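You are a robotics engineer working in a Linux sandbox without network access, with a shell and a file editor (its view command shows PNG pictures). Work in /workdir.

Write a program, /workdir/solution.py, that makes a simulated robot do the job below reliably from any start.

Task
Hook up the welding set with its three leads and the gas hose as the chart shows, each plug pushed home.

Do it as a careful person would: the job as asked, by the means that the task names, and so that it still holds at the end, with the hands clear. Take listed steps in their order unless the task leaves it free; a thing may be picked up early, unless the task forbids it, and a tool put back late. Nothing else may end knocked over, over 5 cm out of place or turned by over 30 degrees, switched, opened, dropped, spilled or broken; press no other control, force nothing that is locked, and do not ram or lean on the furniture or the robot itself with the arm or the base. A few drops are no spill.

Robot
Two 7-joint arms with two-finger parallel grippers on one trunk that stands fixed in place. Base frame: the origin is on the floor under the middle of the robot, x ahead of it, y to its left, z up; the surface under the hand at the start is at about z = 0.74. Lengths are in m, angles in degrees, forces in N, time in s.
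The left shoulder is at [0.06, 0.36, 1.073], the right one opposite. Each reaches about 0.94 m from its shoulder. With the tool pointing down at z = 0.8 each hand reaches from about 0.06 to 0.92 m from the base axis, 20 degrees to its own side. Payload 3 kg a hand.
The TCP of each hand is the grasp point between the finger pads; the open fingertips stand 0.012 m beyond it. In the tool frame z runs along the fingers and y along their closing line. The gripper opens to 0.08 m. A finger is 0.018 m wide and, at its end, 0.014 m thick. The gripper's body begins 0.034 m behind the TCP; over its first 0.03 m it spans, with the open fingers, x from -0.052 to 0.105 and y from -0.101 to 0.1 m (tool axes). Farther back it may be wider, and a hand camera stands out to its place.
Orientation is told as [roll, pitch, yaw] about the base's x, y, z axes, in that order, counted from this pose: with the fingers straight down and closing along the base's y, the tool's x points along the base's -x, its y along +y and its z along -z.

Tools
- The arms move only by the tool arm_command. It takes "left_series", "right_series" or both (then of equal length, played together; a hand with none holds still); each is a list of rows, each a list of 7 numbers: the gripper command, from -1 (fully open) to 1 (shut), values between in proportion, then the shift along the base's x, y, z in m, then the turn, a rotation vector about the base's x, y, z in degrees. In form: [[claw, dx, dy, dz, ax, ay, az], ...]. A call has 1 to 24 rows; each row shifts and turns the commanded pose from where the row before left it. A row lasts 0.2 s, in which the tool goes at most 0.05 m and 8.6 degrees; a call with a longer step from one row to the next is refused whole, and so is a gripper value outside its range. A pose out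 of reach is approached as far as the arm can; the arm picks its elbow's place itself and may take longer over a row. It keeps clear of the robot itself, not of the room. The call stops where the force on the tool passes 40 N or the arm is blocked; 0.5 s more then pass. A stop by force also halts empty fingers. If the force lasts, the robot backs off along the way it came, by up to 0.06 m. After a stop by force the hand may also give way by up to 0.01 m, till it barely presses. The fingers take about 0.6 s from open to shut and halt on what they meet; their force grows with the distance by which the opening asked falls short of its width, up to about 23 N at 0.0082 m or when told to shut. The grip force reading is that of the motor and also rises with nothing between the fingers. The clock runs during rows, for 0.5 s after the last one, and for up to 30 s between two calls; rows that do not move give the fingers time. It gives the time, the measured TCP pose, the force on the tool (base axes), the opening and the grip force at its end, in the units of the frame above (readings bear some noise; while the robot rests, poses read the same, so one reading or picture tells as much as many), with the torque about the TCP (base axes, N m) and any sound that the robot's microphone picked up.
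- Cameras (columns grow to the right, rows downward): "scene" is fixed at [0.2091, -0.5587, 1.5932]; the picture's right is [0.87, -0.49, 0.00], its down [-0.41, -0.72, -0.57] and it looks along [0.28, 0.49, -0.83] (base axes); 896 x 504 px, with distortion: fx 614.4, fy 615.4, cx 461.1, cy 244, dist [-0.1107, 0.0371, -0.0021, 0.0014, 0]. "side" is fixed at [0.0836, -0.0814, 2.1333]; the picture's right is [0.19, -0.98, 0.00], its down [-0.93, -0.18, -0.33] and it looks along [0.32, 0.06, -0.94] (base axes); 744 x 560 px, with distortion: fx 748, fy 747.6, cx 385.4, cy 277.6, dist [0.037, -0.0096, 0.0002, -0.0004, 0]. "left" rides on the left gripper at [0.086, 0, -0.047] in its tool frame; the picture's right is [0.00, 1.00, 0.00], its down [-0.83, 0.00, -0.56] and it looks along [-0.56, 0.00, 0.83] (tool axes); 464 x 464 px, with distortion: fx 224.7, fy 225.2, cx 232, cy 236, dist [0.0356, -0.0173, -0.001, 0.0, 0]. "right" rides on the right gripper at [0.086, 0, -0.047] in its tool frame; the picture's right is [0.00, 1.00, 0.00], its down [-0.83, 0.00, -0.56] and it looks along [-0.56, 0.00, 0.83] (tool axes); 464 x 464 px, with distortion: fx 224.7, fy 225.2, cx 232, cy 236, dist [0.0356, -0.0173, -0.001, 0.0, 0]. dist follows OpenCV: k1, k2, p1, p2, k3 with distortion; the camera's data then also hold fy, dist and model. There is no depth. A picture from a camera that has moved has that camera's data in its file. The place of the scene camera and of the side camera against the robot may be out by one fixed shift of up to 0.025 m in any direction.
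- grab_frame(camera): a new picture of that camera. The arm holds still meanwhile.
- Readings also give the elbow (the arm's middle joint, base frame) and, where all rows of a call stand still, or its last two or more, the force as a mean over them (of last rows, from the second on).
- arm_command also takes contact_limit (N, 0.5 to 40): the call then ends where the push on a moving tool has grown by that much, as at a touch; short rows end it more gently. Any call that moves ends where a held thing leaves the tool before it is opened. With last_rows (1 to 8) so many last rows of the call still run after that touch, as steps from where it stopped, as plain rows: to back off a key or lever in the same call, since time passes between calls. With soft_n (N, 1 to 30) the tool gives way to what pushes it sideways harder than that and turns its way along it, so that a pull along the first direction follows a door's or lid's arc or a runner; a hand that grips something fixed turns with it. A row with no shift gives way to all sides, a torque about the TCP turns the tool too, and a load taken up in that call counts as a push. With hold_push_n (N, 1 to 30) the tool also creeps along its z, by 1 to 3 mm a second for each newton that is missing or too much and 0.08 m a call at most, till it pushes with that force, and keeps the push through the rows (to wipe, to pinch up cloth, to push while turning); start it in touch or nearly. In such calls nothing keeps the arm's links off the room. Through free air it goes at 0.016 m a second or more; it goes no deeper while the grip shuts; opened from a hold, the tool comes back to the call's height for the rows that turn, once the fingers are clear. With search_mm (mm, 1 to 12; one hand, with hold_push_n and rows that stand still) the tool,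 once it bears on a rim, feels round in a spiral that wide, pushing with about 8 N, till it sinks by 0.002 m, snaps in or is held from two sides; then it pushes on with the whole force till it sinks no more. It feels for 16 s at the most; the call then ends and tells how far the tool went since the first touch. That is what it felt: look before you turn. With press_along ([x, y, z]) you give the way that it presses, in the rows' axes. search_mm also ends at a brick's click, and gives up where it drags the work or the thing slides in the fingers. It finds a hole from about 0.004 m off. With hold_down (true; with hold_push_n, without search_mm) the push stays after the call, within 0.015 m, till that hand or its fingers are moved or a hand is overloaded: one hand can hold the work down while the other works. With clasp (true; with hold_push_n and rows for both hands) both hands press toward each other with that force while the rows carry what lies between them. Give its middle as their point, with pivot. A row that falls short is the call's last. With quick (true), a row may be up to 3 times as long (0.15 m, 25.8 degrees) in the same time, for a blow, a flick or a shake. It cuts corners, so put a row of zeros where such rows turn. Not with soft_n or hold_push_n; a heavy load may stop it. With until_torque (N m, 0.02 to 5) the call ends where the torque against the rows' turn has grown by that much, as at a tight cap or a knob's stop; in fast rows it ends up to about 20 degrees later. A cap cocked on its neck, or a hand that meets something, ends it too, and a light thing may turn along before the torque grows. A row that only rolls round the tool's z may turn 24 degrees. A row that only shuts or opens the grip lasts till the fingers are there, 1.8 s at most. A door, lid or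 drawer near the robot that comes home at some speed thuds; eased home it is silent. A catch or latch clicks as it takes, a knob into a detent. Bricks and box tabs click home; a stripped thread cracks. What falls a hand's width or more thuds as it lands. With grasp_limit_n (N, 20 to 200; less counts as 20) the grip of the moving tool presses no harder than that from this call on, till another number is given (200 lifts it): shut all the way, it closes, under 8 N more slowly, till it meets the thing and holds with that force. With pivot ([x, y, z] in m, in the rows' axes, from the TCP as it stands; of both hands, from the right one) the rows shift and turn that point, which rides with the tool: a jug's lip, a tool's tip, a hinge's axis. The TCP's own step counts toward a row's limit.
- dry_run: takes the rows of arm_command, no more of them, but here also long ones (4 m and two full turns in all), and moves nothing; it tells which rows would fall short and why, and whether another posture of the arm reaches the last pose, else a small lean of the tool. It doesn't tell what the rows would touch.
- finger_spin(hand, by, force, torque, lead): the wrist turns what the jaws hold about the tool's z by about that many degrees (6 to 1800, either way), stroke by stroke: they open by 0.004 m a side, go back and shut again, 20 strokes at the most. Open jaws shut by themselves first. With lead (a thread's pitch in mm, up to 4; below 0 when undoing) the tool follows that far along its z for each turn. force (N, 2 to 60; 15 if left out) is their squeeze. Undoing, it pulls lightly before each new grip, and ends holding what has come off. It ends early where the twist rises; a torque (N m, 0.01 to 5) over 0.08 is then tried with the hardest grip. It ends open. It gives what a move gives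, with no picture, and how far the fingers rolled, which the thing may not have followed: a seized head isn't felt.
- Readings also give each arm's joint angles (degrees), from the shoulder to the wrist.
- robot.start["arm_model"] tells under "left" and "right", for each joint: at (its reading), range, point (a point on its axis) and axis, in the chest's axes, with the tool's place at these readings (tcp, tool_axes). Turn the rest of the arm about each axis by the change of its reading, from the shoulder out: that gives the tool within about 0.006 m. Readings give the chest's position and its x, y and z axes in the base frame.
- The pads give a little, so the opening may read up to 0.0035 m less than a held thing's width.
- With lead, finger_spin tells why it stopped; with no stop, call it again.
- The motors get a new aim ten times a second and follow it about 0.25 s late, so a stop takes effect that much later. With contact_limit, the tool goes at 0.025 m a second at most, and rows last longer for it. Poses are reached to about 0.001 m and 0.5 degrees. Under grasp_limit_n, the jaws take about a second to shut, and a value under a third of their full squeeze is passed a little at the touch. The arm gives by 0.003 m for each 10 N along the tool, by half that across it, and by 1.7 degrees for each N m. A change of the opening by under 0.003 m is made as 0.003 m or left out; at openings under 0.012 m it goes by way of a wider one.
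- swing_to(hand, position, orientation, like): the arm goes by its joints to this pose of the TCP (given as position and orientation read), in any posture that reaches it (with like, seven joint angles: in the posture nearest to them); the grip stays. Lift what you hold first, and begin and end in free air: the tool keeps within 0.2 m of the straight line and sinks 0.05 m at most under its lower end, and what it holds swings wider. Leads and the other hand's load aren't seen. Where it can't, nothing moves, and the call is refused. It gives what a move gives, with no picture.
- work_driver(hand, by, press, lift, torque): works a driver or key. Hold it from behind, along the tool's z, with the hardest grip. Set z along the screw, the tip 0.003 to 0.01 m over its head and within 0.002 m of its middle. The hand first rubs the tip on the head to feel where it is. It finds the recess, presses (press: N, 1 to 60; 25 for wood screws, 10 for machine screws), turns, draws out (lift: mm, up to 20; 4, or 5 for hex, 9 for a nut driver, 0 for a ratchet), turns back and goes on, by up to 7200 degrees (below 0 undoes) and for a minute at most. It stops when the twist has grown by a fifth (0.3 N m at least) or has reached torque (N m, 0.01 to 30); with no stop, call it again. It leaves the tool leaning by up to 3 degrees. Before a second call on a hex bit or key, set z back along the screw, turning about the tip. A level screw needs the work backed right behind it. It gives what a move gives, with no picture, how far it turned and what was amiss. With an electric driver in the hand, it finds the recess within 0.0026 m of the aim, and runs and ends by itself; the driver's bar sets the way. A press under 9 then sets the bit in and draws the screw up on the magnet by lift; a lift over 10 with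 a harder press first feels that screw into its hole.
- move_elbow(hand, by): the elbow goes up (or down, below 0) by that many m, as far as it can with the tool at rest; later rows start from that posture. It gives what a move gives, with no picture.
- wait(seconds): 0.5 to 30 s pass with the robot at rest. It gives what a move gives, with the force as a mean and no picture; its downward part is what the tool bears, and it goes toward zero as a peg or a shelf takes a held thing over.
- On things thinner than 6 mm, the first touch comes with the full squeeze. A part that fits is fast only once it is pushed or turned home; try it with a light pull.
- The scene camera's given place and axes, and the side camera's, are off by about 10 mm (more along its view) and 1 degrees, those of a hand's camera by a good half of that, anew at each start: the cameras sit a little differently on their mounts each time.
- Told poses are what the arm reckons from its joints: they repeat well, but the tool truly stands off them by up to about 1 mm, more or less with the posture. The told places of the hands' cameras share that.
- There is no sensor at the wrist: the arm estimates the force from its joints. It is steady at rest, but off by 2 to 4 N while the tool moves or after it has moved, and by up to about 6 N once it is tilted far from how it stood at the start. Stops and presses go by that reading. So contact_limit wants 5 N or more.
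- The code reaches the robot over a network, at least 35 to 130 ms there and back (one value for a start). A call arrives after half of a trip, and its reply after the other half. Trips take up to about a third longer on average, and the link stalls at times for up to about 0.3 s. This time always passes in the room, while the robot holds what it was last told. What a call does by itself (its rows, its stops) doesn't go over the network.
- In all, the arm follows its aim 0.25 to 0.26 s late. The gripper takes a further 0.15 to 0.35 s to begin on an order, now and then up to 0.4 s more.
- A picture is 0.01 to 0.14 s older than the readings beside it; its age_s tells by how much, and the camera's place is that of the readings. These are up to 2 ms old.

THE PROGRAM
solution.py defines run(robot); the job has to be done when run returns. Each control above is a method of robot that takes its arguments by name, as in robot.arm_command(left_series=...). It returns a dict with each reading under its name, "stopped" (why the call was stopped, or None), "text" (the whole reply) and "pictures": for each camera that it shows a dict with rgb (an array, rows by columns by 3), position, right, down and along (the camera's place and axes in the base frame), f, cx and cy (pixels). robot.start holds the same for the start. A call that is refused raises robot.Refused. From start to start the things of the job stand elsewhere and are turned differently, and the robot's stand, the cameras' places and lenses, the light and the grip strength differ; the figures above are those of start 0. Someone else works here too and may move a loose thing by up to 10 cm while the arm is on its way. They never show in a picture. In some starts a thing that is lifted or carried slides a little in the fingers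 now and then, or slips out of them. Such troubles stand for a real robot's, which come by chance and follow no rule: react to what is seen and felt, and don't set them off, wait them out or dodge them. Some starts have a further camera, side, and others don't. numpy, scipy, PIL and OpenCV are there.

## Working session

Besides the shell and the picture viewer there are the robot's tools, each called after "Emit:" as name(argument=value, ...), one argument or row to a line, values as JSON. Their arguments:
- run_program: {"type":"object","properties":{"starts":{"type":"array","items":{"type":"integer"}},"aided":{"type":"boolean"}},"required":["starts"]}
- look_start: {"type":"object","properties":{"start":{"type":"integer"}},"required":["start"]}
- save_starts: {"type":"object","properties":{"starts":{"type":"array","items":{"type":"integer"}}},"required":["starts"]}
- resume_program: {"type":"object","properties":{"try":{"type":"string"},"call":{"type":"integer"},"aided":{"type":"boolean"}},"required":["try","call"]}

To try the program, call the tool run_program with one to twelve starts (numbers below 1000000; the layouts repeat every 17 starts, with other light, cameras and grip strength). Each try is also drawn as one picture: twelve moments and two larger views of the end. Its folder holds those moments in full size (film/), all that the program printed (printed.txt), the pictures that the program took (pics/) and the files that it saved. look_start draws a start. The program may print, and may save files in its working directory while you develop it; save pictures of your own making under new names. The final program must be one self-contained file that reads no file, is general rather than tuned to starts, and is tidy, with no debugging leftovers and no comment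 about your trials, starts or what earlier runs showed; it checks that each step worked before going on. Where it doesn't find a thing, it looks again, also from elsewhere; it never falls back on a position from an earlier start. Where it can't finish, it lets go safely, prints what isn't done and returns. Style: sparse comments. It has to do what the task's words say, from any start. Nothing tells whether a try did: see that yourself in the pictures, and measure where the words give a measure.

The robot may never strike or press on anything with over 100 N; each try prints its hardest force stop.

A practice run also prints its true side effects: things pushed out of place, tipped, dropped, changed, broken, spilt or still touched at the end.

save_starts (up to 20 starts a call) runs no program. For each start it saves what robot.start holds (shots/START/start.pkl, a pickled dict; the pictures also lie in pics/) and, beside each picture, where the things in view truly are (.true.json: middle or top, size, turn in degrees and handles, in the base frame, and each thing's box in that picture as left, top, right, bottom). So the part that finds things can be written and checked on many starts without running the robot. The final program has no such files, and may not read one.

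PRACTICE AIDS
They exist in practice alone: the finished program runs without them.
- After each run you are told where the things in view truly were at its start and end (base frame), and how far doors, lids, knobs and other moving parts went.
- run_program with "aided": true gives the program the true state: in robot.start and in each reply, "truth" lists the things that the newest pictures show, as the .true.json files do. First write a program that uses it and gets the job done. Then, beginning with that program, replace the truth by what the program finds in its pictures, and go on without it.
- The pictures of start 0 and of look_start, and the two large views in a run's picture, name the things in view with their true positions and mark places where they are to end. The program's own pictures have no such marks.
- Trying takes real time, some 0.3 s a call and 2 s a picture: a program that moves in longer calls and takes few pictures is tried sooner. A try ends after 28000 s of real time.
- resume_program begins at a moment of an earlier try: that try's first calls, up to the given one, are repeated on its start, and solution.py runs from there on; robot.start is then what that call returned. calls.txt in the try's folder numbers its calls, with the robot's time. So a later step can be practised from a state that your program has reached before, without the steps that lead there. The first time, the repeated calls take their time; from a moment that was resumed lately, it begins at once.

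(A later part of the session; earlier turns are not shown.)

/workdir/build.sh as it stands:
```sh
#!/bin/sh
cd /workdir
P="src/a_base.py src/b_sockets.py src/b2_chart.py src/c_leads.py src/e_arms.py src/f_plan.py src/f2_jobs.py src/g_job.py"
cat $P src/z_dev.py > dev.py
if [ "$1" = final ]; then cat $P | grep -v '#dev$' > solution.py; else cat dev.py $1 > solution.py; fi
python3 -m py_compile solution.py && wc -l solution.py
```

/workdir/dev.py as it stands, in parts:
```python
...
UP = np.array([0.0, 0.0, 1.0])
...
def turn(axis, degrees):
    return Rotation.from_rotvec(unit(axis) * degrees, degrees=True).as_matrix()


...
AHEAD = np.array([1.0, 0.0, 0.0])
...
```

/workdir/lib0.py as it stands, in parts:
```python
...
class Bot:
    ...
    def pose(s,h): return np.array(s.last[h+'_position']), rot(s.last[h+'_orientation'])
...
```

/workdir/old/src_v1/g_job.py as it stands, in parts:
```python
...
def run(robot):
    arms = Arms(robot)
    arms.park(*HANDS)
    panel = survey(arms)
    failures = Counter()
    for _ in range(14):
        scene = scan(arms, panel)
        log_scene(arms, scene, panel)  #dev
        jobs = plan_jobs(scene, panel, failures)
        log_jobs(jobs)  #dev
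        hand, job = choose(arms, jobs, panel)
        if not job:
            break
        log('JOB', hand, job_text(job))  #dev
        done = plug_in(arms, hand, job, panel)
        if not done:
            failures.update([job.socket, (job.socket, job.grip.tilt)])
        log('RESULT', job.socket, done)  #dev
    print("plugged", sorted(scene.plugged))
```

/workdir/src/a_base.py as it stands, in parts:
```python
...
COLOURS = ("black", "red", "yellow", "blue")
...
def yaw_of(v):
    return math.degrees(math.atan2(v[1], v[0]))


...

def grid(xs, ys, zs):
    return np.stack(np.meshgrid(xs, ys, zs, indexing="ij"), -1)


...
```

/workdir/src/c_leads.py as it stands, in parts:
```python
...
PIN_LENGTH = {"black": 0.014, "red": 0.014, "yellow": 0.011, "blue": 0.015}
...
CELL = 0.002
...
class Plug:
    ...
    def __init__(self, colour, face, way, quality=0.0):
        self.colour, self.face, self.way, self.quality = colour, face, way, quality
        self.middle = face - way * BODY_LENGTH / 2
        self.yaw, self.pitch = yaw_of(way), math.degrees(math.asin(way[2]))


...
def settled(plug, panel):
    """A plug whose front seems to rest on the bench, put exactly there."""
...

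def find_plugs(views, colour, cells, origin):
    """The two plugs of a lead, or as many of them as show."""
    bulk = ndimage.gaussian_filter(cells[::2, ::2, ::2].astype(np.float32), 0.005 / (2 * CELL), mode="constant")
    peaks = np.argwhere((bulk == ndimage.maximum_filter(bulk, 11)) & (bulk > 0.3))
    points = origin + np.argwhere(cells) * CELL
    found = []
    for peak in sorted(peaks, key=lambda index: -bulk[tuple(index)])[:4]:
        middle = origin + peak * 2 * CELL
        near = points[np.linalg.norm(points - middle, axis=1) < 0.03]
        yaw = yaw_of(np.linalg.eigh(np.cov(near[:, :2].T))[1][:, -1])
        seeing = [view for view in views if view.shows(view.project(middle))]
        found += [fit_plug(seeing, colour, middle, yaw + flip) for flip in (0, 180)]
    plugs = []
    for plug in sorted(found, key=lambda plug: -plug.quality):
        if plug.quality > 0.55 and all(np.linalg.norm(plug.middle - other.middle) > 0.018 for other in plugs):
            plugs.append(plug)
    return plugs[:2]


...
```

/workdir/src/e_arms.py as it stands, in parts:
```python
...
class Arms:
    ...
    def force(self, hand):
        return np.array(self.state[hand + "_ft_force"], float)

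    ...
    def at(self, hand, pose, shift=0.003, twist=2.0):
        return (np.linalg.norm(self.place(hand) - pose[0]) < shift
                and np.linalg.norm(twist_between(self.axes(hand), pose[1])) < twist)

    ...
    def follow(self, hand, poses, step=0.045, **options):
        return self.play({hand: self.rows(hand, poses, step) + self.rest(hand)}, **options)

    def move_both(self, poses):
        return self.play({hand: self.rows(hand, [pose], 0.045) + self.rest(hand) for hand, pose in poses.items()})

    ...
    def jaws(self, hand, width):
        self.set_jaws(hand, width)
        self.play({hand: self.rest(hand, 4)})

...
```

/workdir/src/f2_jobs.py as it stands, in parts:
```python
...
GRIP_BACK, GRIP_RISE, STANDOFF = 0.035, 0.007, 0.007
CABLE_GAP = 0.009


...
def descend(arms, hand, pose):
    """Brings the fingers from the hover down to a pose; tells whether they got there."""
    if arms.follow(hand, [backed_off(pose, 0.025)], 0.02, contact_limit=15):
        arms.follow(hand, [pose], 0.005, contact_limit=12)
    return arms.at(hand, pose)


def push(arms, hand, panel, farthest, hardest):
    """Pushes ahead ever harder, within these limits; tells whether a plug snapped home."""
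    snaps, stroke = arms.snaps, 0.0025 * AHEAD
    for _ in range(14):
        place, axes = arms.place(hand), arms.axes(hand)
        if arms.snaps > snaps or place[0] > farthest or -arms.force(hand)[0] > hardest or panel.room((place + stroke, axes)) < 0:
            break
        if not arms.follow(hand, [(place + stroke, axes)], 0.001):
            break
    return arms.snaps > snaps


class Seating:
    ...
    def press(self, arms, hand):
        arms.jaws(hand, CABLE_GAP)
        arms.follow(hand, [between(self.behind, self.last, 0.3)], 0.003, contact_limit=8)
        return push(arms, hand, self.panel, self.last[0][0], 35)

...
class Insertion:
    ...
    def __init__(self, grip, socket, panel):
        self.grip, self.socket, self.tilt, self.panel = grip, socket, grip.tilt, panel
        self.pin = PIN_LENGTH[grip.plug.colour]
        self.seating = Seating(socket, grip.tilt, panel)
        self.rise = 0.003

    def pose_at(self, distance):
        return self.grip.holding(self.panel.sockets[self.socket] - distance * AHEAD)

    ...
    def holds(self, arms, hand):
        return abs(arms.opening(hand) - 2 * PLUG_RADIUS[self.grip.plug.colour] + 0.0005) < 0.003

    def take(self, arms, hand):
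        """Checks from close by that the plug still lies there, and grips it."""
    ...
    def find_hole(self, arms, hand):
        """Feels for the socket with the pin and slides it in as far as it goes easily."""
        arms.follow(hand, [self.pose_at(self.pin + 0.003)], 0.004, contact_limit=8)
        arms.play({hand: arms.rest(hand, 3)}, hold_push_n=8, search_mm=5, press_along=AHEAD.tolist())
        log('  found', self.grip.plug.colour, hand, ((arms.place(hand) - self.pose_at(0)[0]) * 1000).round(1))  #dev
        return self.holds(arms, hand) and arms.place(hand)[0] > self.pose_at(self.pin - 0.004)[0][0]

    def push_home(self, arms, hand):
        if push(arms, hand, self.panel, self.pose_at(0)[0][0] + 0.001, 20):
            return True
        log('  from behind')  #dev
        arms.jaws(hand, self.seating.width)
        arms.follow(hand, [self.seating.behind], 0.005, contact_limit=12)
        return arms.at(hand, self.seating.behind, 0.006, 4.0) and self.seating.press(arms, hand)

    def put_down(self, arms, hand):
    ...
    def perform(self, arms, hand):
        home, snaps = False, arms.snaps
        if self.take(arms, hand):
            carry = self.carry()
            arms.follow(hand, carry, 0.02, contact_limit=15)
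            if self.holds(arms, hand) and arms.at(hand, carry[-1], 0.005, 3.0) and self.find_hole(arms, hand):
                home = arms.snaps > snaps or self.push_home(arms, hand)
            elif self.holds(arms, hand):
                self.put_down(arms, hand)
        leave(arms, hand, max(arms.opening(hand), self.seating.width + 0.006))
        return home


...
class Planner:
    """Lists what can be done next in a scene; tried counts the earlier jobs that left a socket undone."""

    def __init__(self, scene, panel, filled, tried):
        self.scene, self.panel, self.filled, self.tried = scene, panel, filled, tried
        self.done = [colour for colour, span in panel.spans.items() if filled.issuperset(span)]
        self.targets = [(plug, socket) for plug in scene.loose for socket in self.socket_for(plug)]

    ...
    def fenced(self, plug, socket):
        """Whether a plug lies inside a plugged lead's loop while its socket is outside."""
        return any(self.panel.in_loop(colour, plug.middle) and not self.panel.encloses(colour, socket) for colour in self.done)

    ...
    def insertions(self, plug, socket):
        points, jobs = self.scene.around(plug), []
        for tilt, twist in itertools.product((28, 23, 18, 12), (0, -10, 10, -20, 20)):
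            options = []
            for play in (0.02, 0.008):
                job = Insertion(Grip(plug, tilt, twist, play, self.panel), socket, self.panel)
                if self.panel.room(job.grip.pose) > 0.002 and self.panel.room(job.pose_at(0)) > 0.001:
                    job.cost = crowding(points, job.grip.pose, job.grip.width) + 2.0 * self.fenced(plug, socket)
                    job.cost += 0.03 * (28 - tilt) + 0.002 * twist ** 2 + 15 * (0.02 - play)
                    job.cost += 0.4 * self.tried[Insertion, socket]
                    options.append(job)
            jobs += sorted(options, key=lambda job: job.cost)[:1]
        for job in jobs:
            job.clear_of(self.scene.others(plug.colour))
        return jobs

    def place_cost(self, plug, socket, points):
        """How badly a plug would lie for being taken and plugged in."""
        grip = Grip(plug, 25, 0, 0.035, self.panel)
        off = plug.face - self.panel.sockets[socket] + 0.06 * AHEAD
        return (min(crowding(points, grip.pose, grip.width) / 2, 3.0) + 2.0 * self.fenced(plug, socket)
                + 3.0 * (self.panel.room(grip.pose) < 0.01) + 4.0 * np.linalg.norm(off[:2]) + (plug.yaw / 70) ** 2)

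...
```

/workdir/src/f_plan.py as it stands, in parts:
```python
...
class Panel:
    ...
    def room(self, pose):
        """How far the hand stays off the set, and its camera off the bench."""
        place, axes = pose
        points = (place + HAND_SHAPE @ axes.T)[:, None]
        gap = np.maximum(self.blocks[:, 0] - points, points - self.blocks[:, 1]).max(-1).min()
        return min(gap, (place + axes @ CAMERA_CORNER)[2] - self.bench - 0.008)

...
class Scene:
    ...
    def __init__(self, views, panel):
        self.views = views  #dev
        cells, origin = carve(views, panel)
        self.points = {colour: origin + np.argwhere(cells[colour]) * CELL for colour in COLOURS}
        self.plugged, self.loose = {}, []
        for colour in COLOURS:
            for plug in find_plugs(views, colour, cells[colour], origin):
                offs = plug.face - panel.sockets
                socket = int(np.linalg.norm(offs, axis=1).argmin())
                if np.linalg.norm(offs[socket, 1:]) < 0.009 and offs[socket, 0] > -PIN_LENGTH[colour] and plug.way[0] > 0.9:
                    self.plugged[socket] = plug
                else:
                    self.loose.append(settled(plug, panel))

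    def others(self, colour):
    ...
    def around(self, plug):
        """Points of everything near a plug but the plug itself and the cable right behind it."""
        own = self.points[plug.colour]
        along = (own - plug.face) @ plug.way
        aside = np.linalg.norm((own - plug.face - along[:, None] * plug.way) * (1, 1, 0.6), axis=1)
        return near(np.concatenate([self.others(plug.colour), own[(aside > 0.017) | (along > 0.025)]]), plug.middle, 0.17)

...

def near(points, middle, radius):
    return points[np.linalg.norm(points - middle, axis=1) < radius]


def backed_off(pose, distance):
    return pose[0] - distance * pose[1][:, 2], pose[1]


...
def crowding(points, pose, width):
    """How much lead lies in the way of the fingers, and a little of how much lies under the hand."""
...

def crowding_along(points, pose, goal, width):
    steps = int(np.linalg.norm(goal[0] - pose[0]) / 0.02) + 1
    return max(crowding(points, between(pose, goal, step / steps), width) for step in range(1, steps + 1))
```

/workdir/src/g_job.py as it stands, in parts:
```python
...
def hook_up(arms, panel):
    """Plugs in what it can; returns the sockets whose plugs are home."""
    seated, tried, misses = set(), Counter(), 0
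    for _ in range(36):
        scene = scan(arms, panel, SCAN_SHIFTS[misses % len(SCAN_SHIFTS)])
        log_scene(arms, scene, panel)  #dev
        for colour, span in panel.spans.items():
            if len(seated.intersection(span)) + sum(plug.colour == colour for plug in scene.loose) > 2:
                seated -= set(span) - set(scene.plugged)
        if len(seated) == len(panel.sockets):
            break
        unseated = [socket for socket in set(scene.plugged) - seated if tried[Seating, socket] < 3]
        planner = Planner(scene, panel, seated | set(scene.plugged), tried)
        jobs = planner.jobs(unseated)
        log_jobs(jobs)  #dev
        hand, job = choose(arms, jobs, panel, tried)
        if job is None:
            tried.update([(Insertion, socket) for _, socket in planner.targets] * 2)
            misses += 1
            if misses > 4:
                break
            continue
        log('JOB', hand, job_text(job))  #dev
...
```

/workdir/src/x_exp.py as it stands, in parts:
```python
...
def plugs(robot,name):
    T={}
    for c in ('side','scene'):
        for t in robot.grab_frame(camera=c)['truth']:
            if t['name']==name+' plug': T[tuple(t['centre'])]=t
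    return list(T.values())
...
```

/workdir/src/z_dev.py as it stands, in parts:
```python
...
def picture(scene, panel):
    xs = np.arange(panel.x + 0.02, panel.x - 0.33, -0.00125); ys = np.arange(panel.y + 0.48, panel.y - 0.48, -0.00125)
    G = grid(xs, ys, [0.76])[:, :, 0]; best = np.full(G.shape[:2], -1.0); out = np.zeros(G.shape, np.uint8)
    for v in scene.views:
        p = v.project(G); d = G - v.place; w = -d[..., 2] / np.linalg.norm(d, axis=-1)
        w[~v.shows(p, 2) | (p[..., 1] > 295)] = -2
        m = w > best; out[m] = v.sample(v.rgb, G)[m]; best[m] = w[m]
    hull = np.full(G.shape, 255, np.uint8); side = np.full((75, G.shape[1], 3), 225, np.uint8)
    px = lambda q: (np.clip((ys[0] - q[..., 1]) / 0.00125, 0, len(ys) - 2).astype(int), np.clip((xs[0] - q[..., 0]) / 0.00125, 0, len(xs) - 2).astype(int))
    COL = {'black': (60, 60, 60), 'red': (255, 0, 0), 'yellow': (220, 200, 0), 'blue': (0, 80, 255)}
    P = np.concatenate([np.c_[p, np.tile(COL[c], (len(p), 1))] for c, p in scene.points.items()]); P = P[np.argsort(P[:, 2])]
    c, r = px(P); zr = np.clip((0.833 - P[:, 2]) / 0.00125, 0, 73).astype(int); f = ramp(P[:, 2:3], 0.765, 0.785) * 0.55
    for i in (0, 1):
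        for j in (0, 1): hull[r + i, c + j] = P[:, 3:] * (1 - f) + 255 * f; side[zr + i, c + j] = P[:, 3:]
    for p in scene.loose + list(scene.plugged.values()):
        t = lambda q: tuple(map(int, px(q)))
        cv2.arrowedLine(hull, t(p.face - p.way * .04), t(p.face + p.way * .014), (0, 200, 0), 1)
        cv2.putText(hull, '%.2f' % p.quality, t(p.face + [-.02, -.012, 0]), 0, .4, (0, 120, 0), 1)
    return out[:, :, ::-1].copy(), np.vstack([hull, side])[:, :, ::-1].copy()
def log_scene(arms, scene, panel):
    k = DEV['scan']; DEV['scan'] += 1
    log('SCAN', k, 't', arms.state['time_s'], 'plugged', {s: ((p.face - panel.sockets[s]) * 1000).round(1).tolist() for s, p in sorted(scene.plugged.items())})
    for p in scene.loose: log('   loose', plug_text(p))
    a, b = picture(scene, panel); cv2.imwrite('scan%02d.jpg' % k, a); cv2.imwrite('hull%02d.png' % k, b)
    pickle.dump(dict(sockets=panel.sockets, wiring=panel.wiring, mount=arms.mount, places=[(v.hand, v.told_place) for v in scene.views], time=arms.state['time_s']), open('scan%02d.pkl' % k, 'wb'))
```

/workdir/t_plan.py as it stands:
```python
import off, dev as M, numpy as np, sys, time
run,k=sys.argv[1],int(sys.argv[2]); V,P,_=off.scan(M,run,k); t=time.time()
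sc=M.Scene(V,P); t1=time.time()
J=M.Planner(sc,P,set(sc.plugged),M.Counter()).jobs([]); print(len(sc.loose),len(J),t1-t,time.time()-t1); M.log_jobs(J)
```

```bash
cd /workdir; python3 - <<'E'
def sub(p,*pairs):
    p='/workdir/src/'+p; s=open(p).read()
    for a,b in zip(pairs[::2],pairs[1::2]):
        assert s.count(a)==1,(p,a,s.count(a)); s=s.replace(a,b)
    open(p,'w').write(s)
open('/workdir/ed.py','w').write('''def sub(p,*pairs):
    p='/workdir/src/'+p; s=open(p).read()
    for a,b in zip(pairs[::2],pairs[1::2]):
        assert s.count(a)==1,(p,a,s.count(a)); s=s.replace(a,b)
    open(p,'w').write(s)
''')
sub('c_leads.py','''def find_plugs(views, colour, cells, origin):
    """The two plugs of a lead, or as many of them as show."""
''','''def find_plugs(views, colour, cells, origin, filled):
    """The plugs of a lead that show, but for those in the filled sockets."""
''','''    points = origin + np.argwhere(cells) * CELL
    found = []
    for peak in sorted(peaks, key=lambda index: -bulk[tuple(index)])[:4]:
        middle = origin + peak * 2 * CELL
        near = points[np.linalg.norm(points - middle, axis=1) < 0.03]
        yaw = yaw_of(np.linalg.eigh(np.cov(near[:, :2].T))[1][:, -1])
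''','''    middles = [origin + peak * 2 * CELL for peak in sorted(peaks, key=lambda index: -bulk[tuple(index)])]
    middles = [middle for middle in middles if all(np.linalg.norm(middle + 0.03 * AHEAD - socket) > 0.022 for socket in filled)]
    points, found = origin + np.argwhere(cells) * CELL, []
    for middle in middles[:6]:
        yaw = yaw_of(np.linalg.eigh(np.cov(near(points, middle, 0.03)[:, :2].T))[1][:, -1])
''','''    return plugs[:2]
''','''    return plugs[:2 - len(filled)]


def fills(points, socket):
    """Whether a lead's points make up a plug's body right before this socket."""
    ahead, aside = np.abs(points[:, 0] - socket[0] + 0.032), np.linalg.norm(points[:, 1:] - socket[1:], axis=1)
    return np.sum((ahead < 0.008) & (aside < 0.008)) > 220
''')
sub('a_base.py','''def grid(xs, ys, zs):''','''def near(points, middle, radius):
    return points[np.linalg.norm(points - middle, axis=1) < radius]


def grid(xs, ys, zs):''')
sub('f_plan.py','''def near(points, middle, radius):
    return points[np.linalg.norm(points - middle, axis=1) < radius]


''','','''        self.plugged, self.loose = {}, []
        for colour in COLOURS:
            for plug in find_plugs(views, colour, cells[colour], origin):
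                offs = plug.face - panel.sockets
                socket = int(np.linalg.norm(offs, axis=1).argmin())
                if np.linalg.norm(offs[socket, 1:]) < 0.009 and offs[socket, 0] > -PIN_LENGTH[colour] and plug.way[0] > 0.9:
                    self.plugged[socket] = plug
                else:
                    self.loose.append(settled(plug, panel))
''','''        self.plugged = {k for k, colour in enumerate(panel.wiring) if fills(self.points[colour], panel.sockets[k])}
        self.loose = []
        for colour, span in panel.spans.items():
            filled = [panel.sockets[k] for k in span if k in self.plugged]
            if len(filled) < 2:
                self.loose += [settled(plug, panel) for plug in find_plugs(views, colour, cells[colour], origin, filled)]
''')
sub('e_arms.py','''    def move_both(self, poses):''','''    def feel(self, hand, poses, step, limit):
        """Moves until something pushes back; tells whether the hand got to the last pose."""
        if self.follow(hand, poses, step, contact_limit=limit) and not self.at(hand, poses[-1], 0.002, 1.0):
            self.follow(hand, poses[-1:], 0.004)
        return self.at(hand, poses[-1])

    def nudge(self, hand, shift, step):
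        return self.follow(hand, [(self.place(hand) + shift, self.axes(hand))], step)

    def move_both(self, poses):''')
sub('f2_jobs.py','''    if arms.follow(hand, [backed_off(pose, 0.025)], 0.02, contact_limit=15):
        arms.follow(hand, [pose], 0.005, contact_limit=12)
    return arms.at(hand, pose)
''','''    return arms.follow(hand, [backed_off(pose, 0.025)], 0.02, contact_limit=15) and arms.feel(hand, [pose], 0.005, 12)
''','''    snaps, stroke = arms.snaps, 0.0025 * AHEAD
    for _ in range(14):
        place, axes = arms.place(hand), arms.axes(hand)
        if arms.snaps > snaps or place[0] > farthest or -arms.force(hand)[0] > hardest or panel.room((place + stroke, axes)) < 0:
            break
        if not arms.follow(hand, [(place + stroke, axes)], 0.001):
            break
    return arms.snaps > snaps
''','''    snaps, stroke, aim = arms.snaps, 0.0025 * AHEAD, arms.place(hand)[0]
    for _ in range(14):
        place, axes = arms.place(hand), arms.axes(hand)
        if arms.snaps > snaps or place[0] > farthest or -arms.force(hand)[0] > hardest or panel.room((place + stroke, axes)) < 0:
            break
        if not arms.nudge(hand, stroke, 0.001):
            return arms.snaps > snaps
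        aim += stroke[0]
    arms.nudge(hand, min(arms.place(hand)[0] - aim, 0) * AHEAD, 0.004)
    return arms.snaps > snaps


def ease(arms, hand, unloaded):
    """Gives way sideways and up or down until the hand bears about the same as when it was free."""
    for _ in range(3):
        load = (arms.force(hand) - unloaded) * (0, 1, 1)
        if np.linalg.norm(load) > 3:
            arms.nudge(hand, load * YIELD, 0.002)
''','''CABLE_GAP = 0.009
''','''CABLE_GAP, YIELD = 0.009, 0.0004
''','''        self.rise = 0.003
''','''        self.rise, self.taken = 0.003, False
''','''        arms.follow(hand, [self.pose_at(self.pin + 0.003)], 0.004, contact_limit=8)
''','''        arms.follow(hand, [self.pose_at(self.pin + 0.003)], 0.004, contact_limit=8)
''','''        arms.jaws(hand, self.seating.width)
        arms.follow(hand, [self.seating.behind], 0.005, contact_limit=12)
        return arms.at(hand, self.seating.behind, 0.006, 4.0) and self.seating.press(arms, hand)
''','''        arms.jaws(hand, self.seating.width + 0.006)
        return arms.feel(hand, [self.seating.behind], 0.005, 12) and self.seating.press(arms, hand)
''','''        if self.take(arms, hand):
            carry = self.carry()
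            arms.follow(hand, carry, 0.02, contact_limit=15)
            if self.holds(arms, hand) and arms.at(hand, carry[-1], 0.005, 3.0) and self.find_hole(arms, hand):
                home = arms.snaps > snaps or self.push_home(arms, hand)
''','''        self.taken = self.take(arms, hand)
        if self.taken:
            arrived, unloaded = arms.feel(hand, self.carry(), 0.02, 15), arms.force(hand)
            if arrived and self.holds(arms, hand) and self.find_hole(arms, hand):
                ease(arms, hand, unloaded)
                home = arms.snaps > snaps or self.push_home(arms, hand)
''')
sub('g_job.py','''        for colour, span in panel.spans.items():
            if len(seated.intersection(span)) + sum(plug.colour == colour for plug in scene.loose) > 2:
                seated -= set(span) - set(scene.plugged)
        if len(seated) == len(panel.sockets):
            break
        unseated = [socket for socket in set(scene.plugged) - seated if tried[Seating, socket] < 3]
        planner = Planner(scene, panel, seated | set(scene.plugged), tried)
        jobs = planner.jobs(unseated)
''','''        seated &= scene.plugged
        if len(seated) == len(panel.sockets):
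            break
        planner = Planner(scene, panel, tried)
        jobs = planner.jobs([socket for socket in scene.plugged - seated if tried[Seating, socket] < 3])
''')
sub('f2_jobs.py','''    def __init__(self, scene, panel, filled, tried):
        self.scene, self.panel, self.filled, self.tried = scene, panel, filled, tried
        self.done = [colour for colour, span in panel.spans.items() if filled.issuperset(span)]
''','''    def __init__(self, scene, panel, tried):
        self.scene, self.panel, self.filled, self.tried = scene, panel, scene.plugged, tried
        self.done = [colour for colour, span in panel.spans.items() if self.filled.issuperset(span)]
''','''        self.rise, self.taken = 0.003, False
''','''        self.rise = 0.003
''','''        self.taken = self.take(arms, hand)
        if self.taken:
''','''        if self.take(arms, hand):
''')
sub('z_dev.py','''{s: ((p.face - panel.sockets[s]) * 1000).round(1).tolist() for s, p in sorted(scene.plugged.items())}''','sorted(scene.plugged)','scene.loose + list(scene.plugged.values())','scene.loose')
E
sed -i 's/M.Planner(sc,P,set(sc.plugged),M.Counter())/M.Planner(sc,P,M.Counter())/' t_plan.py; ./build.sh;  python3 t_plan.py 020_start10 12; python3 t_plan.py 020_start2 0; for n in 8 9 10 11 12; do ./lg.sh 020_start1 $n 150 | grep -v 'o 0.03[3-9]'; done
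```

```text
1077 solution.py
1 34 1.4164681434631348 2.2226409912109375
   opt TUG yellow [ 0.4882 -0.0424  0.7498] y-41 p0.0 q0.88->4 cost 0.65 tilt 0 at [0.397 0.038 0.754] by [0.    0.055 0.003] to yellow [0.5164 0.0688 0.7498] y-11 p0.0 q0.00
   opt yellow [ 0.4882 -0.0424  0.7498] y-41 p0.0 q0.88->4 cost 3.17 tilt 23 twist 0 w 0.027 rise 0.034
8 129 3.0697855949401855 0.981269359588623
   opt red [0.5401 0.0357 0.75  ] y-3 p0.0 q0.96->5 cost -0.40 tilt 23 twist 0 w 0.040 rise 0.003
   opt blue [ 0.5201 -0.2472  0.7485] y-4 p0.0 q0.84->6 cost -0.13 tilt 28 twist 0 w 0.037 rise 0.003
   opt blue [ 0.5129 -0.3504  0.7485] y-3 p0.0 q0.82->7 cost -0.11 tilt 28 twist 0 w 0.037 rise 0.003
   opt red [0.5455 0.1397 0.75  ] y-3 p0.0 q0.95->2 cost 0.06 tilt 23 twist 0 w 0.040 rise 0.003
   opt TUG black [0.4247 0.1484 0.75  ] y5 p0.0 q0.81->0 cost 1.38 tilt 20 at [0.34  0.142 0.756] by [0.043 0.074 0.003] to black [0.4672 0.222  0.75  ] y5 p0.0 q0.00
   opt TUG black [0.4321 0.0449 0.75  ] y4 p0.0 q0.88->1 cost 2.23 tilt 0 at [0.33  0.036 0.754] by [-0.074  0.042  0.003] to black [0.3585 0.0874 0.75  ] y4 p0.0 q0.00
   opt yellow [ 0.5192 -0.1046  0.7495] y-32 p0.0 q0.75->3 cost 2.68 tilt 28 twist 0 w 0.039 rise 0.003
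   opt yellow [ 0.4631 -0.192   0.7495] y-32 p0.0 q0.79->4 cost 3.07 tilt 28 twist 0 w 0.039 rise 0.003
   opt black [0.4247 0.1484 0.75  ] y5 p0.0 q0.81->0 cost 10.87 tilt 12 twist 10 w 0.046 rise 0.003
   opt black [0.4321 0.0449 0.75  ] y4 p0.0 q0.88->1 cost 11.68 tilt 23 twist -20 w 0.052 rise 0.003
JOB right yellow [ 0.5348 -0.0655  0.7499] y-14 p0.0 q0.76->4 cost -0.05 tilt 28 twist 0 w 0.039 rise 0.003
  close 0.74
     t541.2 r [ 0.5008 -0.0573  0.7567] [0.0, -28.0, -13.9] F [0.5, -0.6, 0.4] o 0.0186 33.7  
     t548.6 r [ 0.6202 -0.0549  0.7981] [0.0, -28.0, 0.0] F [-5.4, 1.6, 1.1] o 0.0184 33.4  
     t549.7 r [ 0.6255 -0.0567  0.7972] [0.0, -28.0, 0.0] F [-5.3, 2.1, 1.0] o 0.0184 34.3  
     t566.5 r [ 0.6296 -0.0577  0.8002] [1.1, -28.1, -0.6] F [-4.4, 1.6, -0.6] o 0.0186 34.0  ['the right tool went since the first touch: [0.0042, -0
  found yellow right [-10.2  -1.1   2.8]
     t569.2 r [ 0.5817 -0.0594  0.8007] [1.0, -28.2, -0.5] F [1.3, -0.8, -0.3] o 0.0186 34.2  
     t571.8 r [ 0.5817 -0.0596  0.7603] [1.1, -28.2, -0.5] F [0.1, -1.3, 1.7] o 0.0186 34.1  
RESULT 4 False
JOB left yellow [0.6278 0.0576 0.7499] y5 p-20.8 q0.82->3 cost -0.06 tilt 28 twist 0 w 0.039 rise 0.003
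  close 0.52
     t615.0 l [0.5974 0.0549 0.7694] [-0.2, -7.1, 5.5] F [0.7, -1.6, 1.1] o 0.0186 34.2  
     t618.6 l [0.6211 0.057  0.7973] [0.2, -28.3, -0.2] F [0.4, -2.1, -0.1] o 0.0186 34.1  
     t619.6 l [0.6253 0.0589 0.7985] [-0.3, -28.1, 0.1] F [-0.3, -1.1, -0.2] o 0.0186 33.9  
     t637.1 l [0.6355 0.0574 0.8005] [-1.0, -27.4, 1.0] F [-11.5, 9.5, 0.6] o 0.0186 33.7  ['the left tool went since the first touch: [0.0042, 0.0, 0
  found yellow left [-3.4 -0.6  2.7]
     t638.5 l [0.6356 0.057  0.8005] [-1.0, -27.3, 1.0] F [-16.8, 10.2, 1.6] o 0.0186 33.4  
     t639.9 l [0.6359 0.0565 0.8006] [-0.9, -27.2, 1.0] F [-22.7, 11.0, 2.6] o 0.0186 33.9  
  from behind
     t642.4 l [0.6359 0.0566 0.8005] [-0.9, -27.2, 1.1] F [0.0, -2.9, 0.6] o 0.0265 0.1  
     t644.6 l [0.6127 0.0524 0.7971] [-0.9, -28.0, -0.5] F [1.2, -2.6, 0.5] o 0.0265 0.1  
RESULT 3 False
JOB right SEAT 3 tilt 28 cost -1.00
     t681.6 r [0.5766 0.0576 0.8528] [-0.4, -28.0, -0.2] F [2.8, 0.6, -0.6] o 0.0273 0.0  
     t683.9 r [0.5944 0.058  0.8176] [0.1, -28.1, 0.0] F [1.4, -0.5, 1.4] o 0.0273 0.0  
     t685.8 r [0.6067 0.0581 0.7957] [0.1, -28.1, 0.1] F [1.9, -0.3, 0.0] o 0.0273 0.1  
     t687.8 r [0.6066 0.0581 0.7957] [0.1, -28.1, 0.0] F [1.3, -0.6, -0.4] o 0.0086 0.3  
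     t689.1 r [0.613  0.0581 0.7948] [0.1, -28.1, 0.1] F [1.0, -0.8, -0.2] o 0.0086 0.0  
     t690.4 r [0.614  0.0587 0.7948] [0.1, -28.0, 0.1] F [-3.7, -1.0, 0.2] o 0.0086 0.0  
     t691.8 r [0.6143 0.0588 0.7946] [0.0, -27.8, 0.2] F [-8.7, -1.3, -0.1] o 0.0086 0.1  
     t693.1 r [0.6148 0.0597 0.7939] [-0.1, -27.7, 0.2] F [-11.8, -1.4, -0.1] o 0.0086 0.8  
     t694.5 r [0.6156 0.0601 0.793 ] [-0.1, -27.5, 0.3] F [-16.7, -1.3, -0.7] o 0.0086 0.4  
     t695.8 r [0.6194 0.0601 0.7937] [-0.1, -27.6, 0.3] F [-13.6, -1.5, -1.1] o 0.0089 0.2  ['heard: snap']
     t698.4 r [0.6189 0.0598 0.7939] [-0.1, -27.6, 0.2] F [1.6, -1.0, 0.4] o 0.0327 0.1  
     t702.8 r [0.5972 0.058  0.8779] [-0.1, -27.6, 0.2] F [1.7, 0.0, -0.6] o 0.0327 0.1  
RESULT 3 True
JOB right TUG yellow [ 0.6178 -0.0699  0.7499] y-18 p0.0 q0.73->4 cost 0.77 tilt 20 at [ 0.501 -0.026  0.757] by [-0.048 -0.028  0.003] to yellow [ 0.
     t739.1 r [ 0.48   -0.0174  0.8176] [-0.2, -20.0, -24.2] F [0.8, 0.7, 0.6] o 0.0219 0.0  
     t741.5 r [ 0.4943 -0.0219  0.7806] [0.1, -20.0, -24.0] F [0.2, 0.1, -0.1] o 0.0219 0.2  
     t743.4 r [ 0.5006 -0.0266  0.7566] [0.1, -20.0, -24.0] F [0.7, -1.5, 0.2] o 0.0219 0.1  
     t745.3 r [ 0.5006 -0.0266  0.7566] [0.1, -20.0, -24.0] F [0.6, -1.3, 0.4] o 0.0049 34.4  
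     t748.7 r [ 0.4531 -0.0526  0.7596] [-0.1, -19.9, -3.9] F [2.7, 0.3, 0.4] o 0.0049 34.2  
     t750.4 r [ 0.4531 -0.0525  0.7596] [0.0, -19.9, -3.9] F [2.0, 0.1, 0.3] o 0.0219 0.0  
     t754.8 r [ 0.4322 -0.0519  0.846 ] [0.0, -19.9, -3.9] F [1.4, -0.7, -0.7] o 0.0219 0.1  
RESULT 4 False
JOB left yellow [ 0.5357 -0.1037  0.7499] y-50 p0.0 q0.76->4 cost 0.14 tilt 28 twist 0 w 0.039 rise 0.034
  close 0.59
     t788.0 l [ 0.5131 -0.0777  0.7578] [-0.2, -27.8, -49.4] F [0.6, -3.6, -0.2] o 0.0197 34.2  
     t797.2 l [ 0.6227 -0.056   0.7982] [0.0, -27.9, -0.3] F [0.7, -2.3, 1.3] o 0.0197 33.7  
     t798.1 l [ 0.6267 -0.0562  0.7983] [-0.1, -27.9, 0.3] F [0.6, -3.0, 1.4] o 0.0197 34.4  
     t815.9 l [ 0.6388 -0.0572  0.8002] [4.0, -27.3, -0.8] F [-10.2, 9.9, 1.6] o 0.0186 34.1  ['the left tool went since the first touch: [0.0049, -0.
  found yellow left [-1.6 -0.6  1.7]
     t817.2 l [ 0.6389 -0.0575  0.8002] [4.1, -27.2, -0.8] F [-16.0, 10.8, 2.3] o 0.0186 34.5  
     t818.5 l [ 0.639  -0.0578  0.8005] [4.2, -27.1, -0.8] F [-22.0, 11.9, 3.2] o 0.0186 34.5  
  from behind
     t820.5 l [ 0.6399 -0.0581  0.7998] [4.2, -27.1, -0.9] F [0.8, -3.2, 0.4] o 0.0265 0.1  
     t822.6 l [ 0.6125 -0.0624  0.7979] [-0.7, -28.7, -0.6] F [1.7, -2.2, 0.6] o 0.0265 0.1  
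RESULT 4 False
```

```bash
cd /workdir; python3 - <<'E'
from ed import sub
sub('f_plan.py','''def crowding_along(''','''def covering(points, plug):
    """How much lead stands over a plug's front, where lifting the plug would lift it too."""
    ahead, aside, above = ((points - plug.face) @ turn(UP, plug.yaw)).T
    return np.sum((np.abs(ahead + 0.003) < 0.022) & (np.abs(aside) < 0.014) & (above > 0.018)) / 80


def crowding_along(''')
sub('f2_jobs.py','''        points, jobs = self.scene.around(plug), []
''','''        points, jobs = self.scene.around(plug), []
        hindrance = covering(points, plug) + 2.0 * self.fenced(plug, socket) + 0.4 * self.tried[Insertion, socket]
''','''                    job.cost = crowding(points, job.grip.pose, job.grip.width) + 2.0 * self.fenced(plug, socket)
                    job.cost += 0.03 * (28 - tilt) + 0.002 * twist ** 2 + 15 * (0.02 - play)
                    job.cost += 0.4 * self.tried[Insertion, socket]
''','''                    job.cost = hindrance + crowding(points, job.grip.pose, job.grip.width)
                    job.cost += 0.03 * (28 - tilt) + 0.002 * twist ** 2 + 15 * (0.02 - play)
''','''min(crowding(points, grip.pose, grip.width) / 2, 3.0)''','''min((crowding(points, grip.pose, grip.width) + covering(points, plug)) / 2, 3.0)''')
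E
./build.sh;  python3 t_plan.py 020_start1 7; python3 t_plan.py 020_start1 10
```

```text
1083 solution.py
2 64 1.3709831237792969 3.376713514328003
   opt TUG yellow [0.5761 0.0333 0.7499] y-14 p-18.0 q0.80->3 cost 1.01 tilt 0 at [0.482 0.061 0.767] by [0.03  0.    0.003] to yellow [0.6061 0.0333 0.7499] y-14 p-18.0 q0.00
   opt TUG yellow [ 0.5348 -0.0655  0.7499] y-14 p0.0 q0.76->4 cost 1.12 tilt 0 at [ 0.417 -0.037  0.754] by [0.085 0.    0.003] to yellow [ 0.6231 -0.0446  0.7499] y-4 p0.0 q0.00
   opt yellow [ 0.5348 -0.0655  0.7499] y-14 p0.0 q0.76->4 cost 2.42 tilt 28 twist 0 w 0.039 rise 0.003
   opt yellow [0.5761 0.0333 0.7499] y-14 p-18.0 q0.80->3 cost 5.36 tilt 28 twist 0 w 0.027 rise 0.003
1 38 1.3768987655639648 1.5616230964660645
   opt TUG yellow [ 0.6178 -0.0699  0.7499] y-18 p0.0 q0.73->4 cost 0.82 tilt 20 at [ 0.486 -0.013  0.757] by [-0.074 -0.043  0.003] to yellow [ 0.5557 -0.0639  0.7499] y2 p0.0 q0.00
   opt yellow [ 0.6178 -0.0699  0.7499] y-18 p0.0 q0.73->4 cost 8.43 tilt 28 twist 20 w 0.039 rise 0.034
```

Emit:
run_program(
  starts=[3,4,5,8],
)

```text
start 3: the program ran to its end; ended at 855 s after 460 calls; force stops 0; side effects: none; picture: runs/021_start3/film.png
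truly, at the start (base frame, m): black lead middle [0.461, 0.273, 0.746]; black plug middle [0.565, 0.339, 0.75], turned -83.0 degrees; black plug middle [0.578, 0.236, 0.75], turned -83.0 degrees; red lead middle [0.432, 0.065, 0.746]; red plug middle [0.535, 0.132, 0.75], turned -82.0 degrees; red plug middle [0.548, 0.029, 0.75], turned -82.0 degrees; yellow lead middle [0.405, -0.092, 0.745]; yellow plug middle [0.506, -0.024, 0.75], turned -82.0 degrees; yellow plug middle [0.521, -0.128, 0.75], turned -81.0 degrees; blue hose middle [0.451, -0.181, 0.747]; blue plug middle [0.572, -0.179, 0.748], turned -114.0 degrees; blue plug middle [0.538, -0.267, 0.748], turned -110.0 degrees
truly, at the end (base frame, m): black lead middle [0.501, 0.244, 0.779]; black plug middle [0.61, 0.305, 0.79], turned -90.0 degrees; black plug middle [0.61, 0.183, 0.79], turned -90.0 degrees; red lead middle [0.514, -0.001, 0.777]; red plug middle [0.609, 0.119, 0.79], turned -88.0 degrees; red plug middle [0.61, -0.119, 0.79], turned -92.0 degrees; yellow lead middle [0.516, -0.037, 0.782]; yellow plug middle [0.609, 0.056, 0.79], turned -87.0 degrees; yellow plug middle [0.608, -0.058, 0.791], turned -87.0 degrees; blue hose middle [0.527, -0.195, 0.791]; blue plug middle [0.612, -0.182, 0.79], turned -92.0 degrees; blue plug middle [0.611, -0.304, 0.79], turned -92.0 degrees; square tube leg middle [0.395, -0.715, 0.795], turned -90.0 degrees; long apron middle [0.57, -0.508, 0.769], turned 0.0 degrees; long rib middle [0.57, -0.474, 0.769], turned 0.0 degrees; long rib middle [0.57, -0.542, 0.769], turned 0.0 degrees
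All plugs are home.

start 4: the program ran to its end; ended at 1682 s after 1022 calls; force stops 0; side effects: none; picture: runs/021_start4/film.png
truly, at the start (base frame, m): black lead middle [0.374, 0.261, 0.746]; black plug middle [0.497, 0.27, 0.75], turned -111.0 degrees; black plug middle [0.459, 0.173, 0.75], turned -111.0 degrees; red lead middle [0.431, 0.137, 0.753]; red plug middle [0.539, 0.187, 0.75], turned -89.0 degrees; red plug middle [0.543, 0.083, 0.75], turned -88.0 degrees; yellow lead middle [0.388, -0.002, 0.745]; yellow plug middle [0.507, 0.021, 0.75], turned -105.0 degrees; yellow plug middle [0.481, -0.08, 0.75], turned -105.0 degrees; blue hose middle [0.279, -0.268, 0.744]; blue plug middle [0.393, -0.222, 0.748], turned -93.0 degrees; blue plug middle [0.388, -0.326, 0.748], turned -93.0 degrees
truly, at the end (base frame, m): black lead middle [0.451, 0.194, 0.776]; black plug middle [0.56, 0.255, 0.789], turned -90.0 degrees; black plug middle [0.561, 0.133, 0.789], turned -91.0 degrees; red lead middle [0.468, -0.041, 0.784]; red plug middle [0.561, 0.069, 0.79], turned -88.0 degrees; red plug middle [0.56, -0.169, 0.79], turned -92.0 degrees; yellow lead middle [0.45, -0.049, 0.781]; yellow plug middle [0.559, 0.008, 0.79], turned -92.0 degrees; yellow plug middle [0.559, -0.107, 0.79], turned -91.0 degrees; blue hose middle [0.451, -0.294, 0.778]; blue plug middle [0.562, -0.233, 0.79], turned -90.0 degrees; blue plug middle [0.562, -0.355, 0.79], turned -90.0 degrees; long rib middle [0.52, -0.524, 0.769], turned 0.0 degrees; long apron middle [0.52, -0.558, 0.769], turned 0.0 degrees; long rib middle [0.52, -0.592, 0.769], turned 0.0 degrees; long apron middle [0.52, -0.626, 0.769], turned 0.0 degrees
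All plugs are home.

start 5: the program ran to its end; ended at 932 s after 516 calls; force stops 0; side effects: none; picture: runs/021_start5/film.png
truly, at the start (base frame, m): black lead middle [0.437, 0.328, 0.746]; black plug middle [0.526, 0.412, 0.75], turned -72.0 degrees; black plug middle [0.559, 0.313, 0.75], turned -72.0 degrees; red lead middle [0.449, 0.166, 0.748]; red plug middle [0.544, 0.241, 0.75], turned -77.0 degrees; red plug middle [0.569, 0.142, 0.751], turned -77.0 degrees; yellow lead middle [0.471, 0.094, 0.745]; yellow plug middle [0.592, 0.085, 0.75], turned -119.0 degrees; yellow plug middle [0.54, -0.005, 0.75], turned -120.0 degrees; blue hose middle [0.427, -0.141, 0.745]; blue plug middle [0.544, -0.102, 0.748], turned -97.0 degrees; blue plug middle [0.532, -0.205, 0.748], turned -96.0 degrees
truly, at the end (base frame, m): black lead middle [0.551, 0.344, 0.778]; black plug middle [0.661, 0.405, 0.79], turned -90.0 degrees; black plug middle [0.661, 0.283, 0.79], turned -90.0 degrees; red lead middle [0.563, 0.098, 0.781]; red plug middle [0.66, 0.219, 0.79], turned -87.0 degrees; red plug middle [0.66, -0.019, 0.79], turned -93.0 degrees; yellow lead middle [0.552, 0.102, 0.774]; yellow plug middle [0.659, 0.157, 0.79], turned -91.0 degrees; yellow plug middle [0.659, 0.043, 0.791], turned -91.0 degrees; blue hose middle [0.55, -0.144, 0.777]; blue plug middle [0.66, -0.083, 0.79], turned -90.0 degrees; blue plug middle [0.661, -0.205, 0.79], turned -90.0 degrees; square tube leg middle [0.445, -0.615, 0.795], turned -90.0 degrees; square tube leg middle [0.445, -0.705, 0.795], turned -90.0 degrees; long apron middle [0.62, -0.476, 0.769], turned 0.0 degrees; long rib middle [0.62, -0.442, 0.769], turned 0.0 degrees
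All plugs are home.

start 8: the program ran to its end; ended at 2159 s after 1147 calls; force stops 2, the hardest at 56 N; side effects: none; picture: runs/021_start8/film.png
truly, at the start (base frame, m): black lead middle [0.4, 0.185, 0.746]; black plug middle [0.522, 0.195, 0.75], turned -111.0 degrees; black plug middle [0.485, 0.098, 0.75], turned -111.0 degrees; red lead middle [0.477, 0.047, 0.756]; red plug middle [0.572, 0.117, 0.751], turned -79.0 degrees; red plug middle [0.595, 0.015, 0.753], turned -77.0 degrees; yellow lead middle [0.464, -0.129, 0.745]; yellow plug middle [0.556, -0.053, 0.75], turned -74.0 degrees; yellow plug middle [0.585, -0.153, 0.75], turned -74.0 degrees; blue hose middle [0.41, -0.27, 0.745]; blue plug middle [0.499, -0.186, 0.748], turned -72.0 degrees; blue plug middle [0.532, -0.284, 0.748], turned -71.0 degrees
truly, at the end (base frame, m): black lead middle [0.551, 0.243, 0.776]; black plug middle [0.66, 0.305, 0.789], turned -89.0 degrees; black plug middle [0.66, 0.183, 0.789], turned -90.0 degrees; red lead middle [0.547, -0.037, 0.771]; red plug middle [0.642, 0.028, 0.75], turned -105.0 degrees; red plug middle [0.66, -0.119, 0.789], turned -92.0 degrees; yellow lead middle [0.553, -0.009, 0.77]; yellow plug middle [0.652, -0.002, 0.751], turned -122.0 degrees; yellow plug middle [0.658, -0.057, 0.79], turned -90.0 degrees; blue hose middle [0.551, -0.243, 0.778]; blue plug middle [0.662, -0.183, 0.79], turned -90.0 degrees; blue plug middle [0.661, -0.305, 0.79], turned -90.0 degrees; job card middle [0.21, 0.72, 0.96], turned 0.0 degrees; square tube leg middle [0.445, -0.715, 0.795], turned -90.0 degrees; long apron middle [0.62, -0.508, 0.769], turned 0.0 degrees; long rib middle [0.62, -0.474, 0.769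], turned 0.0 degrees
Not done, from the left: socket 3 (red), socket 4 (yellow)
```

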